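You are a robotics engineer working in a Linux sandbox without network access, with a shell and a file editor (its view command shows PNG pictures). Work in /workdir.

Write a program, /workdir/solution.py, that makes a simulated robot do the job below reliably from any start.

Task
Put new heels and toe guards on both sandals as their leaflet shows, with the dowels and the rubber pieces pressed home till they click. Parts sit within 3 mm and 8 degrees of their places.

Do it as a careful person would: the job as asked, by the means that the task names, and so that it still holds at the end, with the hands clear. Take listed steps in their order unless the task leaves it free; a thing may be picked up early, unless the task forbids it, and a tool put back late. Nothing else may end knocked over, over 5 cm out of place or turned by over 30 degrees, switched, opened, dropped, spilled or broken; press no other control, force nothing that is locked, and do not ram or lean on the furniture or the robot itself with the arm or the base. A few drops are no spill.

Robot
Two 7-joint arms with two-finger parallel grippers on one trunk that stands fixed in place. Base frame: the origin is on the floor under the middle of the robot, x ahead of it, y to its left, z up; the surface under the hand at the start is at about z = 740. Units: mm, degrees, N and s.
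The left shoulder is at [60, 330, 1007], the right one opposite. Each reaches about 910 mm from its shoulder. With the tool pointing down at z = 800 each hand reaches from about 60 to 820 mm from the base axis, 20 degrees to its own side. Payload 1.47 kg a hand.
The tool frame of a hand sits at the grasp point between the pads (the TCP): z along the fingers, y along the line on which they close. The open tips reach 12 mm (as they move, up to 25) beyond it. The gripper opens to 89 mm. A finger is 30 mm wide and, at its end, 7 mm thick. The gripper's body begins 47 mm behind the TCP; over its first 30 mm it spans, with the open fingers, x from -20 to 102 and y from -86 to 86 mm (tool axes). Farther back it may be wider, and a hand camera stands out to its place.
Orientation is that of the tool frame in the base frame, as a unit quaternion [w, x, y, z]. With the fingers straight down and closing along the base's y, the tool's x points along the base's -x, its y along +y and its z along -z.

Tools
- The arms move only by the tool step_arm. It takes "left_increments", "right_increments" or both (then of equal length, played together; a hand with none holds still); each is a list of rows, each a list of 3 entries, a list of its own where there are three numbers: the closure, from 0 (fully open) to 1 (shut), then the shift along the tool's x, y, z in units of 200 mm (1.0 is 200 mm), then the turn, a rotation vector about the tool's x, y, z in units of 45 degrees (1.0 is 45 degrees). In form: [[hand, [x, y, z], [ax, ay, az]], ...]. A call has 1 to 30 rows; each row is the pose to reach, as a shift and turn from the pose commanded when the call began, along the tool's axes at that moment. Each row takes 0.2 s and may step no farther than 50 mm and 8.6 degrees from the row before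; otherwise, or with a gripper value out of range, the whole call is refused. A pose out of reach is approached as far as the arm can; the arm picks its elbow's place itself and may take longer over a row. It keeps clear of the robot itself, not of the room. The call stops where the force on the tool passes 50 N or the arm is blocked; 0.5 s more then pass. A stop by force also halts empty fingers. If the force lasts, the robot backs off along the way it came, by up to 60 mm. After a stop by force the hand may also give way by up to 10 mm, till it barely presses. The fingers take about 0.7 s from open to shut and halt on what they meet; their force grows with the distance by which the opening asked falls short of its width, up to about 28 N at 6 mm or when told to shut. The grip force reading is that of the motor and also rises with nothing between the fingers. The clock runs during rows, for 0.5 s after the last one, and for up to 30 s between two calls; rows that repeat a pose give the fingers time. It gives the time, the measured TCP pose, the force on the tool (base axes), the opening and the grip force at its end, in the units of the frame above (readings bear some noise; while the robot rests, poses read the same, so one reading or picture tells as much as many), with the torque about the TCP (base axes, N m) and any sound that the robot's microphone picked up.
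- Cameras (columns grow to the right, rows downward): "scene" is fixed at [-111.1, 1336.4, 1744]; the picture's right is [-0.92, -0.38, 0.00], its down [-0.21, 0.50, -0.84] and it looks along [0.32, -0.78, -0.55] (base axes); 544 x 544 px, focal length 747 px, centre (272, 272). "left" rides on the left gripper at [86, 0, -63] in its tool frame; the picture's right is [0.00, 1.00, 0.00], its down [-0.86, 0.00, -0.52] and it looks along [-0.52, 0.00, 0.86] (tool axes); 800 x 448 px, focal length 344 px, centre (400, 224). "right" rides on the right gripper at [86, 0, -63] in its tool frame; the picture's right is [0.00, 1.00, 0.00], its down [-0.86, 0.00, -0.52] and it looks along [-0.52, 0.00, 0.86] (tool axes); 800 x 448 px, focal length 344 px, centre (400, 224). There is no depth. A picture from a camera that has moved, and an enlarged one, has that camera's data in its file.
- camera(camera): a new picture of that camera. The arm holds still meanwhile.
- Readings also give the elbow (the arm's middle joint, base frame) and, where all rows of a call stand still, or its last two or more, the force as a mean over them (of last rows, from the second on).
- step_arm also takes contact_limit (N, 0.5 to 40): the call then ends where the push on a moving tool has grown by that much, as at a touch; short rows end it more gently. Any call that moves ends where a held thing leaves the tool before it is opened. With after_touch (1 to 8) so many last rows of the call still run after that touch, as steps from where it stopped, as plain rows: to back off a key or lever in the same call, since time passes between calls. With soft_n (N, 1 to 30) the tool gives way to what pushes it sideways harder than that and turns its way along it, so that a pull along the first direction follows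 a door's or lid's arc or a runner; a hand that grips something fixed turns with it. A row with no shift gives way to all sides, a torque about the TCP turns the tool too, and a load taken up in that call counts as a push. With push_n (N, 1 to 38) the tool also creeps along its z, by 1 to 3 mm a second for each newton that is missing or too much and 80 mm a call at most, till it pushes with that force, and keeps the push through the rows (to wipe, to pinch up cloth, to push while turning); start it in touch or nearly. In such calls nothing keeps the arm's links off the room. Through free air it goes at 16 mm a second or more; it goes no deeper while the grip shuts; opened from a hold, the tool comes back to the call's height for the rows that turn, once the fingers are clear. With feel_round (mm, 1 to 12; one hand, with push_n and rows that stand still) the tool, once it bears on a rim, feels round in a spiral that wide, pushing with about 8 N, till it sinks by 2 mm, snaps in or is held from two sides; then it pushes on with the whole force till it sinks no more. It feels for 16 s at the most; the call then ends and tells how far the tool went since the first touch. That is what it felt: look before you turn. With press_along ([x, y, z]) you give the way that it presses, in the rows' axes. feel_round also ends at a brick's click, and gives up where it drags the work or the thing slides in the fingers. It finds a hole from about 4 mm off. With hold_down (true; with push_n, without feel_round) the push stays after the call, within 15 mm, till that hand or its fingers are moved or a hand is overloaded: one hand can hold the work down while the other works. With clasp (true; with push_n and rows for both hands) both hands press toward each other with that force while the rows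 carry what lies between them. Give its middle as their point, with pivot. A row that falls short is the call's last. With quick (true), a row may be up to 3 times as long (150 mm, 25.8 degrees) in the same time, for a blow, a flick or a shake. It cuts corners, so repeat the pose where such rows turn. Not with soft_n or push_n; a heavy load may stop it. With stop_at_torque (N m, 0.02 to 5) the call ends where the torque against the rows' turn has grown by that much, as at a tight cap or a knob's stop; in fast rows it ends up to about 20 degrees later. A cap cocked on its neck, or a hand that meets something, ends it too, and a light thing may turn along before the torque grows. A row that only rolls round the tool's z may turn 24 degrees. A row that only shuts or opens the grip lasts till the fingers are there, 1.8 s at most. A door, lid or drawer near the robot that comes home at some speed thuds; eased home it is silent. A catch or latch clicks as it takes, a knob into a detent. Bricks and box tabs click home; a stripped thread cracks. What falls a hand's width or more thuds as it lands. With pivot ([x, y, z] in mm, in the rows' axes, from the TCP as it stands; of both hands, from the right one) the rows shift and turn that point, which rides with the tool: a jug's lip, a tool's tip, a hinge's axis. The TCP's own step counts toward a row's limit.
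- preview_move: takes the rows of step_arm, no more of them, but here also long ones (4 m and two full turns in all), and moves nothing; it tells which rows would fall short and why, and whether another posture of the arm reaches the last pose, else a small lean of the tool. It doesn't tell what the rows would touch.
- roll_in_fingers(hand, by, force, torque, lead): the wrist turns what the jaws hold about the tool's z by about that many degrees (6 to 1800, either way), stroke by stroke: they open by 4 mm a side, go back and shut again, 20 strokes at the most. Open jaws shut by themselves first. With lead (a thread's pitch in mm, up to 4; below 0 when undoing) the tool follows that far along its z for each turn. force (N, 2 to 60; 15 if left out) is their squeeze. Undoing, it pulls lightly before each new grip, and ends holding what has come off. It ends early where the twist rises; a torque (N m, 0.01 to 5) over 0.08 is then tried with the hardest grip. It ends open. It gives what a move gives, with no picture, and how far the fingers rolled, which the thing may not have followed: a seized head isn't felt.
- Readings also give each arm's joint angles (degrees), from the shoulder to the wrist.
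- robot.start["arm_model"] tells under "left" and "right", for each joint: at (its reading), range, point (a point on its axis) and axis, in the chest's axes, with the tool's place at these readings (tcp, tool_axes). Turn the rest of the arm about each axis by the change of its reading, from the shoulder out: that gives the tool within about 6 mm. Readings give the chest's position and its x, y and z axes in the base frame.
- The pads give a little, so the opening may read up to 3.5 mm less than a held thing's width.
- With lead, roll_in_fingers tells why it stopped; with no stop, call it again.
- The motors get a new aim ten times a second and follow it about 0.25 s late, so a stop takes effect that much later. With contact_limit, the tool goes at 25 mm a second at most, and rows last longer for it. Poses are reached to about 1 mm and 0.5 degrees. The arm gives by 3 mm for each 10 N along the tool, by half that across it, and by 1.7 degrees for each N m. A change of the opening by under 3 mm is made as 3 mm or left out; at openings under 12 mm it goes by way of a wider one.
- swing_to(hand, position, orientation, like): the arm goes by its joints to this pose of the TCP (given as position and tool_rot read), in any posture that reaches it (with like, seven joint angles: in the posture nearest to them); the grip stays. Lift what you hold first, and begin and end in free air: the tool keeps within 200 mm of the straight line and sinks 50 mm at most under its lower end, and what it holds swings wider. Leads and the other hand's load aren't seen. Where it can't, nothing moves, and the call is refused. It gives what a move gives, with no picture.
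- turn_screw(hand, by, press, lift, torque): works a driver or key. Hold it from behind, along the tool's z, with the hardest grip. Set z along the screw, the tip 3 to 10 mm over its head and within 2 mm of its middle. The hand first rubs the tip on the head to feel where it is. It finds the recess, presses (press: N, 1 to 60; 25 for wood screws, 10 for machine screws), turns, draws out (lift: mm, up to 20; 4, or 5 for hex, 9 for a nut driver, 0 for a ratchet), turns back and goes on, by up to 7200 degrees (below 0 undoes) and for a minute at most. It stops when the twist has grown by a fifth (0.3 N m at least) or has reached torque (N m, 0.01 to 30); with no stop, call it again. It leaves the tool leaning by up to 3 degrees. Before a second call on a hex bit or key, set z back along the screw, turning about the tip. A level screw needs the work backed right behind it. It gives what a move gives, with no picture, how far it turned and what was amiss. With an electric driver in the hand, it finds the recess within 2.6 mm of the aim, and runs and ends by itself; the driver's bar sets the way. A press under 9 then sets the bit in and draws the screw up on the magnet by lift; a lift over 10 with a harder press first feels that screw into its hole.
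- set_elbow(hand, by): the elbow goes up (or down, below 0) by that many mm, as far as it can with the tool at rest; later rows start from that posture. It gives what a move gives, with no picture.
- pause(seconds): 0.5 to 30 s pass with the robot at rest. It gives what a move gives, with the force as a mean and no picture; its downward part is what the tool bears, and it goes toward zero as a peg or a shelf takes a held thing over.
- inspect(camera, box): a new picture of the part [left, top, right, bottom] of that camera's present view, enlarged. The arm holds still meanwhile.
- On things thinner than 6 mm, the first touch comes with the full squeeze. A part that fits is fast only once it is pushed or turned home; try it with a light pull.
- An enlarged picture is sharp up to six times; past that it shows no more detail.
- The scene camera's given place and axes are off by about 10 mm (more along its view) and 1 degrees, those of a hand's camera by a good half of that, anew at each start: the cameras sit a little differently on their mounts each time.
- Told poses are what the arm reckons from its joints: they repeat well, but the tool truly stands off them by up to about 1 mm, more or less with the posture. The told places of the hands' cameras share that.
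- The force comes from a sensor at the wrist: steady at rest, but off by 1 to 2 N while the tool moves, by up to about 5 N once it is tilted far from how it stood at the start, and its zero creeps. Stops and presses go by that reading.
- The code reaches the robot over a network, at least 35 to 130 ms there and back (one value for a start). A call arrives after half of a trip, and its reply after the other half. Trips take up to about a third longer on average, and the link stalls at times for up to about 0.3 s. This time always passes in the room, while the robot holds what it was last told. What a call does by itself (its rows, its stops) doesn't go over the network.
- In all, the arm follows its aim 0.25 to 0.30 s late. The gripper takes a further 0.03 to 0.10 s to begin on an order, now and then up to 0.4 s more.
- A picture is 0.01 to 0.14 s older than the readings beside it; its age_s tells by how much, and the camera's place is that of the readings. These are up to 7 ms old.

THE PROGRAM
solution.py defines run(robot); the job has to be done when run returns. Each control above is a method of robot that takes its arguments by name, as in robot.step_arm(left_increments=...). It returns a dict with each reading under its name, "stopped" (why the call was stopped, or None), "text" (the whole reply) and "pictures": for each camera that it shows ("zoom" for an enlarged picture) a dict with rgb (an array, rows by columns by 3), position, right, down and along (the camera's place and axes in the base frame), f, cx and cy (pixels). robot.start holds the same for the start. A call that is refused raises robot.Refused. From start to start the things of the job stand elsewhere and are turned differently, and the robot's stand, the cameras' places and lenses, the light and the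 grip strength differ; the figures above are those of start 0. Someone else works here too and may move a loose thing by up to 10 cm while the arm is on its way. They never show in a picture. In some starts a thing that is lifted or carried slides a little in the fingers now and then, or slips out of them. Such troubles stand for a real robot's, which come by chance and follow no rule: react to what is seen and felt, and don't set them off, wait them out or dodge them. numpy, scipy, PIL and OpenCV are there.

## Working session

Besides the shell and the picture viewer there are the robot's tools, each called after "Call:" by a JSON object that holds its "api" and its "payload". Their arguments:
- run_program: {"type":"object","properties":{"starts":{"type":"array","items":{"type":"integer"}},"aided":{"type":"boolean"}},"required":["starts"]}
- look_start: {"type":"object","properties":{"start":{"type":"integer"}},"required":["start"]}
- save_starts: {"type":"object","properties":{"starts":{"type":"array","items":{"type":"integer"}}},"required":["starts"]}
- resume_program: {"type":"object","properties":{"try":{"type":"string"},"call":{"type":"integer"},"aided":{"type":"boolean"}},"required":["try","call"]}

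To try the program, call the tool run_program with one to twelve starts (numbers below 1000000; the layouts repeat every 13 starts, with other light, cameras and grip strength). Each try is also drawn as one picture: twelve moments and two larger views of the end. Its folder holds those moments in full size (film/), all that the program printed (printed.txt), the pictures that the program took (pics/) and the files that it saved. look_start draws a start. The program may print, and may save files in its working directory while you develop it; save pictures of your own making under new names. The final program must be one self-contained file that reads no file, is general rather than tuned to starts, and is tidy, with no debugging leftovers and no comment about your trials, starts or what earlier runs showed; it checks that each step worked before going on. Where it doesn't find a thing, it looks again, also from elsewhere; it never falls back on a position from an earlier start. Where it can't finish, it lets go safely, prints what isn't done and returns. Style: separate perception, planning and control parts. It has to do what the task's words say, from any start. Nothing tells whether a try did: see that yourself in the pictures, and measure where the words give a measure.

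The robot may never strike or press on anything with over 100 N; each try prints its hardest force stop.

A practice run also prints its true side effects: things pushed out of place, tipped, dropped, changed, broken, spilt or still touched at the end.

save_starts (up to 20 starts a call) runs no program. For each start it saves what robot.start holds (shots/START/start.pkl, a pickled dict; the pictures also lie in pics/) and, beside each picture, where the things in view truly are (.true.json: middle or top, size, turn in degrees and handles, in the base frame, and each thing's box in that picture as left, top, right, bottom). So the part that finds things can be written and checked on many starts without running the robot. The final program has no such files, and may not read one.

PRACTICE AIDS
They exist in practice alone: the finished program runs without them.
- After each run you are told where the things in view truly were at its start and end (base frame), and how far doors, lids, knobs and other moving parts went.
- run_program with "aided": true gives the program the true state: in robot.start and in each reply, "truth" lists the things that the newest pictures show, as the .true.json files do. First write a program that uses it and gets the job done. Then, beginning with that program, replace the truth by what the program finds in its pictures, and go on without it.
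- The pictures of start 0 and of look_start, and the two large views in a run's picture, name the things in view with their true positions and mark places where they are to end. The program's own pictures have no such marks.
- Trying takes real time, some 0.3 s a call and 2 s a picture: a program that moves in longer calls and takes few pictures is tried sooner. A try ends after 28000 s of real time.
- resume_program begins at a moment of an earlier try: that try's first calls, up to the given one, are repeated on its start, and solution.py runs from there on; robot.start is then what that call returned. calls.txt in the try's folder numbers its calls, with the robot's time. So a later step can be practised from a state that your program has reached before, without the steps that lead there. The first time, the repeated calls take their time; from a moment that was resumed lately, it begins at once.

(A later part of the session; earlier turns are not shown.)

Call:
{"api": "run_program", "payload": {"starts": [0,1,7,10], "aided": true}}

```text
start 0: the program ran to its end; ended at 1357 s after 663 calls; force stops 0; side effects: none; picture: runs/022_start0/film.png
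truly, at the start (base frame, mm): heel lift middle [288.0, 224.0, 744.0], turned -175.0 degrees; heel block middle [456.0, 162.0, 755.0], turned 76.0 degrees; heel lift middle [375.0, 205.0, 744.0], turned -89.0 degrees; heel block middle [554.0, 141.0, 755.0], turned -158.0 degrees; dowel middle [287.0, 84.0, 773.0], turned -107.0 degrees; dowel middle [274.0, 41.0, 773.0], turned -107.0 degrees; heel tip middle [467.0, -194.0, 745.0], turned 81.0 degrees; toe guard middle [254.0, -150.0, 745.0], turned -116.0 degrees; dowel middle [261.0, -3.0, 773.0], turned -107.0 degrees; dowel middle [248.0, -46.0, 773.0], turned -107.0 degrees; heel tip middle [565.0, -199.0, 745.0], turned 15.0 degrees; toe guard middle [377.0, -165.0, 745.0], turned -108.0 degrees; sandal leaflet middle [730.0, -22.0, 873.0], turned -91.0 degrees; dowel block middle [267.0, 19.0, 751.0], turned -107.0 degrees; phone middle [410.0, 350.0, 779.0], turned -90.0 degrees; foam cover middle [480.0, 315.0, 766.0], turned -90.0 degrees
truly, at the end (base frame, mm): heel lift middle [378.0, -71.0, 819.0], turned -89.0 degrees; heel block middle [379.0, 50.0, 838.0], turned -90.0 degrees; heel lift middle [378.0, 49.0, 819.0], turned -90.0 degrees; heel block middle [378.0, -69.0, 838.0], turned -86.0 degrees; heel tip middle [379.0, -70.0, 859.0], turned -90.0 degrees; toe guard middle [560.0, 50.0, 858.0], turned -90.0 degrees; heel tip middle [379.0, 50.0, 859.0], turned -90.0 degrees; microphone middle [480.0, 395.0, 786.0], turned -90.0 degrees; ring light base middle [440.0, 550.0, 756.0], turned -90.0 degrees; lower pole middle [550.0, 395.0, 789.0], turned -90.0 degrees; phone middle [410.0, 350.0, 779.0], turned -90.0 degrees; ring light parts board middle [480.0, 350.0, 752.0], turned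 -90.0 degrees; foam cover middle [480.0, 315.0, 766.0], turned -90.0 degrees; upper pole middle [550.0, 305.0, 781.0], turned -90.0 degrees; battery pack middle [300.0, 350.0, 751.0], turned -90.0 degrees; ring light leaflet middle [734.0, 550.0, 873.0], turned -90.0 degrees
heel lift on the left sandal: it left the fingers
heel lift on the right sandal: it left the fingers
heel block on the left sandal: it left the fingers
heel block on the left sandal: the heel block is no longer where it was
heel tip on the left sandal: it left the fingers
heel tip on the right sandal: no heel tip is to be seen where a hand can take it
toe guard on the left sandal: it left the fingers
toe guard on the left sandal: the fingers shut to 0.0 mm, not to 32.6
toe guard on the right sandal: no toe guard is to be seen where a hand can take it
toe guard on the right sandal: no toe guard is to be seen where a hand can take it
toe guard on the right sandal: no toe guard is to be seen where a hand can take it
Not done: toe guard on the right sandal
calls 663 real 1111

start 1: the program ran to its end; ended at 1182 s after 550 calls; force stops 0; side effects: none; picture: runs/022_start1/film.png
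truly, at the start (base frame, mm): heel lift middle [409.0, 157.0, 744.0], turned -111.0 degrees; heel block middle [502.0, 147.0, 755.0], turned -82.0 degrees; heel lift middle [414.0, 245.0, 744.0], turned 16.0 degrees; heel block middle [649.0, 150.0, 755.0], turned 63.0 degrees; dowel middle [379.0, 59.0, 773.0], turned -104.0 degrees; dowel middle [368.0, 15.0, 773.0], turned -104.0 degrees; heel tip middle [541.0, -199.0, 745.0], turned -105.0 degrees; toe guard middle [427.0, -142.0, 745.0], turned -93.0 degrees; dowel middle [357.0, -28.0, 773.0], turned -104.0 degrees; dowel middle [346.0, -72.0, 773.0], turned -104.0 degrees; heel tip middle [662.0, -207.0, 745.0], turned 156.0 degrees; toe guard middle [462.0, -232.0, 745.0], turned 86.0 degrees; dowel block middle [362.0, -7.0, 751.0], turned -104.0 degrees; battery pack middle [400.0, 350.0, 751.0], turned -90.0 degrees; phone middle [510.0, 350.0, 779.0], turned -90.0 degrees; foam cover middle [580.0, 315.0, 766.0], turned -90.0 degrees
truly, at the end (base frame, mm): heel lift middle [479.0, 50.0, 819.0], turned -91.0 degrees; heel block middle [479.0, 50.0, 838.0], turned -90.0 degrees; dowel middle [480.0, -59.0, 831.0], turned -98.0 degrees; heel tip middle [541.0, 3.0, 755.0], turned 93.0 degrees; toe guard middle [659.0, -70.0, 858.0], turned -90.0 degrees; dowel middle [430.0, 21.0, 745.0], turned 10.0 degrees; heel tip middle [479.0, 50.0, 859.0], turned -90.0 degrees; toe guard middle [498.0, -38.0, 767.0], turned 29.0 degrees; microphone middle [580.0, 395.0, 786.0], turned -90.0 degrees; phone middle [510.0, 350.0, 779.0], turned -90.0 degrees; ring light base middle [540.0, 550.0, 756.0], turned -90.0 degrees; lower pole middle [650.0, 395.0, 789.0], turned -90.0 degrees; ring light parts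 board middle [580.0, 350.0, 752.0], turned -90.0 degrees; foam cover middle [580.0, 315.0, 766.0], turned -90.0 degrees; phone arm middle [405.0, 742.0, 753.0], turned -90.0 degrees; upper pole middle [650.0, 305.0, 781.0], turned -90.0 degrees
dowel on the left sandal: it left the fingers
dowel on the right sandal: no dowel is to be seen where a hand can take it
dowel on the right sandal: no dowel is to be seen where a hand can take it
dowel on the right sandal: no dowel is to be seen where a hand can take it
dowel on the right sandal: no dowel is to be seen where a hand can take it
heel lift on the left sandal: it left the fingers
heel block on the left sandal: it left the fingers
heel tip on the left sandal: it left the fingers
toe guard on the left sandal: it left the fingers
toe guard on the right sandal: no toe guard is to be seen where a hand can take it
toe guard on the right sandal: it left the fingers
Not done: dowel on the right sandal, heel lift on the right sandal, heel block on the right sandal, heel tip on the right sandal
calls 550 real 953

start 7: the program ran to its end; ended at 1884 s after 810 calls; force stops 0; side effects: sd block0 is still touched; picture: runs/022_start7/film.png
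truly, at the start (base frame, mm): heel lift middle [288.0, 195.0, 744.0], turned -5.0 degrees; heel block middle [599.0, 174.0, 755.0], turned 64.0 degrees; heel lift middle [413.0, 206.0, 744.0], turned -115.0 degrees; heel block middle [623.0, 266.0, 755.0], turned -161.0 degrees; dowel middle [338.0, 109.0, 773.0], turned -92.0 degrees; dowel middle [337.0, 64.0, 773.0], turned -92.0 degrees; heel tip middle [444.0, -113.0, 745.0], turned 6.0 degrees; toe guard middle [362.0, -167.0, 745.0], turned -1.0 degrees; dowel middle [335.0, 19.0, 773.0], turned -92.0 degrees; dowel middle [334.0, -26.0, 773.0], turned -92.0 degrees; heel tip middle [562.0, -160.0, 745.0], turned 62.0 degrees; toe guard middle [290.0, -88.0, 745.0], turned -87.0 degrees; dowel block middle [336.0, 42.0, 751.0], turned -92.0 degrees; phone middle [460.0, 400.0, 779.0], turned -90.0 degrees; battery pack middle [350.0, 400.0, 751.0], turned -90.0 degrees; foam cover middle [530.0, 365.0, 766.0], turned -90.0 degrees
truly, at the end (base frame, mm): heel lift middle [428.0, -21.0, 819.0], turned -88.0 degrees; heel lift middle [429.0, 99.0, 819.0], turned -90.0 degrees; heel block middle [429.0, 100.0, 838.0], turned -90.0 degrees; dowel middle [430.0, -31.0, 831.0], turned -63.0 degrees; dowel middle [430.0, -9.0, 831.0], turned -109.0 degrees; heel tip middle [429.0, 100.0, 859.0], turned -90.0 degrees; toe guard middle [459.0, 51.0, 755.0], turned -71.0 degrees; heel tip middle [429.0, 35.0, 773.0], turned -53.0 degrees; microphone middle [530.0, 445.0, 786.0], turned -90.0 degrees; phone middle [460.0, 400.0, 779.0], turned -90.0 degrees; lower pole middle [600.0, 445.0, 789.0], turned -90.0 degrees; ring light base middle [490.0, 600.0, 756.0], turned -90.0 degrees; foam cover middle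 [530.0, 365.0, 766.0], turned -90.0 degrees; ring light parts board middle [530.0, 400.0, 752.0], turned -90.0 degrees; battery pack middle [350.0, 400.0, 751.0], turned -90.0 degrees; ring light leaflet middle [784.0, 600.0, 873.0], turned -90.0 degrees
dowel on the left sandal: it left the fingers
dowel on the right sandal: it left the fingers
dowel on the right sandal: it left the fingers
heel lift on the right sandal: it left the fingers
heel block on the left sandal: it left the fingers
heel block on the right sandal: no heel block is to be seen where a hand can take it
heel block on the right sandal: no heel block is to be seen where a hand can take it
heel block on the right sandal: no heel block is to be seen where a hand can take it
heel tip on the left sandal: it left the fingers
heel tip on the left sandal: the fingers shut to 0.0 mm, not to 46.7
toe guard on the left sandal: it left the fingers
toe guard on the right sandal: no toe guard is to be seen where a hand can take it
toe guard on the right sandal: no toe guard is to be seen where a hand can take it
toe guard on the right sandal: no toe guard is to be seen where a hand can take it
Not done: heel block on the right sandal, heel tip on the right sandal, toe guard on the right sandal
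calls 810 real 1843

start 10: the program ran to its end; ended at 1775 s after 957 calls; force stops 0; side effects: sd toe1 on the floor; sd toe0 is still touched; picture: runs/022_start10/film.png
truly, at the start (base frame, mm): heel lift middle [413.0, 109.0, 744.0], turned -138.0 degrees; heel block middle [555.0, 119.0, 755.0], turned 125.0 degrees; heel lift middle [439.0, 203.0, 744.0], turned -84.0 degrees; heel block middle [708.0, 104.0, 755.0], turned 108.0 degrees; dowel middle [425.0, 7.0, 773.0], turned -90.0 degrees; dowel middle [425.0, -38.0, 773.0], turned -90.0 degrees; heel tip middle [685.0, -199.0, 745.0], turned 52.0 degrees; toe guard middle [426.0, -190.0, 745.0], turned -149.0 degrees; dowel middle [425.0, -83.0, 773.0], turned -90.0 degrees; dowel middle [425.0, -128.0, 773.0], turned -90.0 degrees; heel tip middle [638.0, -284.0, 745.0], turned 40.0 degrees; toe guard middle [512.0, -253.0, 745.0], turned -149.0 degrees; dowel block middle [425.0, -60.0, 751.0], turned -90.0 degrees; battery pack middle [450.0, 300.0, 751.0], turned -90.0 degrees; phone middle [560.0, 300.0, 779.0], turned -90.0 degrees; foam cover middle [630.0, 265.0, 766.0], turned -90.0 degrees
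truly, at the end (base frame, mm): heel lift middle [529.0, -119.0, 819.0], turned -90.0 degrees; heel block middle [529.0, 0.0, 838.0], turned -90.0 degrees; heel lift middle [529.0, 0.0, 819.0], turned -90.0 degrees; heel block middle [529.0, -120.0, 838.0], turned -90.0 degrees; heel tip middle [529.0, -120.0, 859.0], turned -90.0 degrees; toe guard middle [690.0, 10.0, 879.0], turned -65.0 degrees; heel tip middle [529.0, 0.0, 859.0], turned -90.0 degrees; sandal leaflet middle [884.0, -60.0, 873.0], turned -90.0 degrees; upper pole middle [700.0, 255.0, 781.0], turned -90.0 degrees; foam cover middle [630.0, 265.0, 766.0], turned -90.0 degrees; ring light base middle [590.0, 500.0, 756.0], turned -90.0 degrees; dowel block middle [425.0, -60.0, 751.0], turned -90.0 degrees; phone arm middle [456.0, 691.0, 753.0], turned -90.0 degrees; phone middle [560.0, 300.0, 779.0], turned -90.0 degrees; microphone middle [630.0, 345.0, 786.0], turned -90.0 degrees; battery pack middle [450.0, 300.0, 751.0], turned -90.0 degrees
dowel on the left sandal: it left the fingers
dowel on the right sandal: it left the fingers
heel lift on the left sandal: it left the fingers
heel lift on the left sandal: the heel lift is -5.9 mm off its height
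heel block on the left sandal: it left the fingers
heel block on the right sandal: it left the fingers
heel tip on the left sandal: it left the fingers
heel tip on the right sandal: no heel tip is to be seen where a hand can take it
heel tip on the right sandal: it left the fingers
toe guard on the left sandal: it left the fingers
toe guard on the left sandal: the toe guard is no longer where it was
toe guard on the left sandal: the toe guard is 3.9 mm off its height
toe guard on the left sandal: the toe guard is 3.9 mm off its height
toe guard on the left sandal: it found no way there; nothing moved
toe guard on the left sandal: it found no way there; nothing moved
toe guard on the left sandal: it found no way there; nothing moved
toe guard on the left sandal: it found no way there; nothing moved
toe guard on the left sandal: it found no way there; nothing moved
toe guard on the left sandal: it found no way there; nothing moved
toe guard on the left sandal: it found no way there; nothing moved
toe guard on the right sandal: it found no way there; nothing moved
toe guard on the right sandal: it found no way there; nothing moved
toe guard on the right sandal: it found no way there; nothing moved
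toe guard on the right sandal: it found no way there; nothing moved
toe guard on the right sandal: it found no way there; nothing moved
toe guard on the right sandal: it found no way there; nothing moved
toe guard on the right sandal: it found no way there; nothing moved
toe guard on the right sandal: it found no way there; nothing moved
toe guard on the right sandal: the right hand met something on its way
toe guard on the right sandal: the right hand met something on its way
toe guard on the right sandal: the right hand met something on its way
toe guard on the right sandal: the right hand met something on its way
the right hand met something on its way
the right hand met something on its way
the right hand met something on its way
Not done: toe guard on the left sandal, toe guard on the right sandal
calls 942 real 1432
```

```bash
cd /workdir && ls && wc -l src/*.py && cat build.py && cat devtail.py && cat ex/forced.py
```

```text
__pycache__
build.py
cal.pkl
calL.npy
calR.npy
devtail.py
ex
fallen.py
jt.py
nt.sh
off.py
old
pics
prof.py
prog.py
rows.pkl
runs
sheet.py
shots
solution.py
src
start0
surv.pkl
t.py
t10.py
t11.py
t12.py
t13.py
t14.py
t15.py
t16.py
t17.py
t2.py
t20.py
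t21.py
t22.py
t23.py
t24.py
t25.py
t26.py
t27.py
t3.py
t4.py
t5.py
t6.py
t7.py
t8.py
t9.py
tr.sh
trace.txt
vw.py
   364 src/a_geometry.py
   543 src/b_perception.py
   456 src/c_planning.py
   265 src/d_control.py
   174 src/e_scout.py
   313 src/f_job.py
  2115 total
import sys,glob
parts=sorted(glob.glob('/workdir/src/[a-z]_*.py'))
text=''.join(open(p).read().rstrip('\n')+'\n\n' for p in parts).rstrip('\n')+'\n'
open('/workdir/prog.py','w').write(text)
if len(sys.argv)>1:
    text+='\n\n'+open('/workdir/devtail.py').read()
    for extra in sys.argv[2:]: text+='\n\n'+open(extra).read()
open('/workdir/solution.py','w').write(text)
print(len(text.splitlines()),'lines')
# ---- development only: records what happens
import pickle as _pickle, time as _time, traceback as _tb, sys as _sys
_LOG = {"calls": [], "views": [], "fits": []}
_TXT = open("trace.txt", "w")
def note(*a):
    print(*[np.round(x, 2).tolist() if isinstance(x, (np.ndarray, float, np.floating)) else x for x in a], file=_TXT); _TXT.flush()
def _six(p): return np.r_[place_of(p), rotation_vector(p)]
class _Rec:
    def __init__(s, robot):
        s._r = robot; s.start = robot.start; s.Refused = robot.Refused; s.n = 0; s.k = 0; s.truth = robot.start.get("truth")
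        for k, p in robot.start.get("pictures", {}).items(): p["n"] = 0; p["name"] = k; p["k"] = 0
        _LOG["rec"] = s
    def __getattr__(s, name):
        def call(**k):
            r = getattr(s._r, name)(**k); s.n += 1
            for kk, p in r.get("pictures", {}).items(): s.k += 1; p["n"] = s.n; p["name"] = kk; p["k"] = s.k
            if r.get("truth") is not None: s.truth = r["truth"]
            _LOG["calls"].append((s.n, name, k, {a: b for a, b in r.items() if a != "pictures"}))
            if name == "step_arm":
                h = "left" if "left_increments" in k else "right"
                ex = [l[:110] for l in r["text"].split("\n") if not l.startswith(("left", "right", "chest", "clock", "truth"))]
                note("   #%d" % s.n, h[0], len(k[h + "_increments"]), r["clock"], r[h + "_position"], "F", r[h + "_wrist_force"], "w", r[h + "_grip_width"], "j7", r[h + "_joint angles"][6], ex or "")
            else: note("   #%d" % s.n, name, k)
            return r
        return call
_view_init = View.__init__
def _vi(self, picture, tcp, opening, mount, *a):
    _view_init(self, picture, tcp, opening, mount, *a)
    self.n = len(_LOG["views"])
    _LOG["views"].append(dict(picture={k: v for k, v in picture.items() if k != "rgb"}, tcp=tcp, opening=opening, mount=mount,
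                              truth=_LOG["rec"].truth, caller=[f.name for f in _tb.extract_stack()[-6:-1]]))
View.__init__ = _vi
_fit_shape = fit_shape
def fit_shape(view, shape, pose, freedom, *a, **k):
    f = _fit_shape(view, shape, pose, freedom, *a, **k)
    view = view[-1] if isinstance(view, list) else view
    pts = shape.edges(carry(inverse(f.pose), view.eye))[0]
    w = carry(f.pose, pts)
    _LOG["fits"].append(dict(view=view.n, start=pose, pose=f.pose, support=f.support, freedom=freedom, px=np.float32(view.project(w[view.shows(w)])),
                             caller=_sys._getframe(1).f_code.co_name))
    return f
_run = run
def run(robot):
    t = _time.time()
    try:
        (globals().get("experiment") or _run)(_Rec(robot))
    except Exception:
        _tb.print_exc(file=_TXT); _TXT.flush(); print("EXC", repr(_sys.exc_info()[1]), [f.name for f in _tb.extract_tb(_sys.exc_info()[2])][2:])
    finally:
        _LOG["pictures"] = _LOG["rec"].k; n = _LOG.pop("rec").n
        _pickle.dump(_LOG, open("log.pkl", "wb"))
        print("calls", n, "real", round(_time.time() - t))
def _freeze(o):
    if isinstance(o, Kind): return ("__kind", o.name)
    if isinstance(o, _Rec): return ("__robot",)
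    if isinstance(o, (Arm, Bench, Part, Reach, Job, Crew, Scout)): return ("__obj", id(o), type(o).__name__, {k: _freeze(v) for k, v in o.__dict__.items() if k != "readings"})
    if isinstance(o, list): return [_freeze(x) for x in o]
    if isinstance(o, dict): return {k: _freeze(v) for k, v in o.items()}
    return o
def _thaw(o, robot, readings, seen):
    if isinstance(o, tuple) and o and isinstance(o[0], str):
        if o[0] == "__kind": return {k.name: k for k in (DOWEL, RACK) + FLAT_KINDS}[o[1]]
        if o[0] == "__robot": return robot
        if o[0] == "__obj":
            if o[1] not in seen:
                x = seen[o[1]] = object.__new__(globals()[o[2]])
                x.__dict__.update({k: _thaw(v, robot, readings, seen) for k, v in o[3].items()})
                if o[2] == "Arm": x.readings = readings
            return seen[o[1]]
    if isinstance(o, list): return [_thaw(x, robot, readings, seen) for x in o]
    if isinstance(o, dict): return {k: _thaw(v, robot, readings, seen) for k, v in o.items()}
    return o
def checkpoint(job):
    n = _LOG["rec"].n
    _LOG.setdefault("checkpoints", {})[n] = _freeze(job); note("CHECKPOINT", n)
def restore(robot, folder, n):
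    robot.n = n
    return _thaw(_pickle.load(open("/workdir/runs/%s/log.pkl" % folder, "rb"))["checkpoints"][n], robot, dict(robot.start), {})
# the whole job, with drops made on purpose to exercise the recovery
_line_up = Job.line_up
_DROPS = {}
def _dropping(self, arm, spin, y):
    kind = arm.load.kind; rng = _DROPS["rng"]
    key = (kind.name, y)
    if key not in _DROPS:
        _DROPS[key] = 1
        if rng.uniform() < (0.3 if kind is DOWEL else 0.75):
            tool = self.bench.site(kind, y) @ spin @ inverse(arm.load.pose)
            z = tool[2, 3] + 5 + (76 if kind is DOWEL else kind.entry + 25)
            top = raised_to(arm.aim, z); end = raised_to(tool, z)
            path = arm._path(top, end, 20.0); t = rng.uniform(-0.3, 0.75)
            if t < 0: arm.go(raised_to(arm.aim, z + 120 * t), rest=0)
            else: arm.go(top, top, path[int(t * len(path))], rest=0)
            arm.ask_opening(arm.opening + 14); arm.move(shift(*rng.uniform(-15, 15, 2)) @ arm.aim, step=5.0, rest=3)
            note("DROP", kind.name, round(t, 2), _six(arm.pose)[:3])
            raise Slipped(place_of(arm.pose))
    return _line_up(self, arm, spin, y)
Job.line_up = _dropping
_examine = Scout.examine
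def _ex(self, kind, point):
    r = _examine(self, kind, point)
    note("  TRUE", [(t["centre"], t["tilt"]) for t in self.robot.truth or [] if t["name"] == kind.name and np.linalg.norm(np.array(t["centre"]) - point) < 40])
    return r
Scout.examine = _ex
def experiment(robot):
    _DROPS["rng"] = np.random.default_rng(int(robot.start["left_position"][0] * 10) + 1)
    _run(robot)
```

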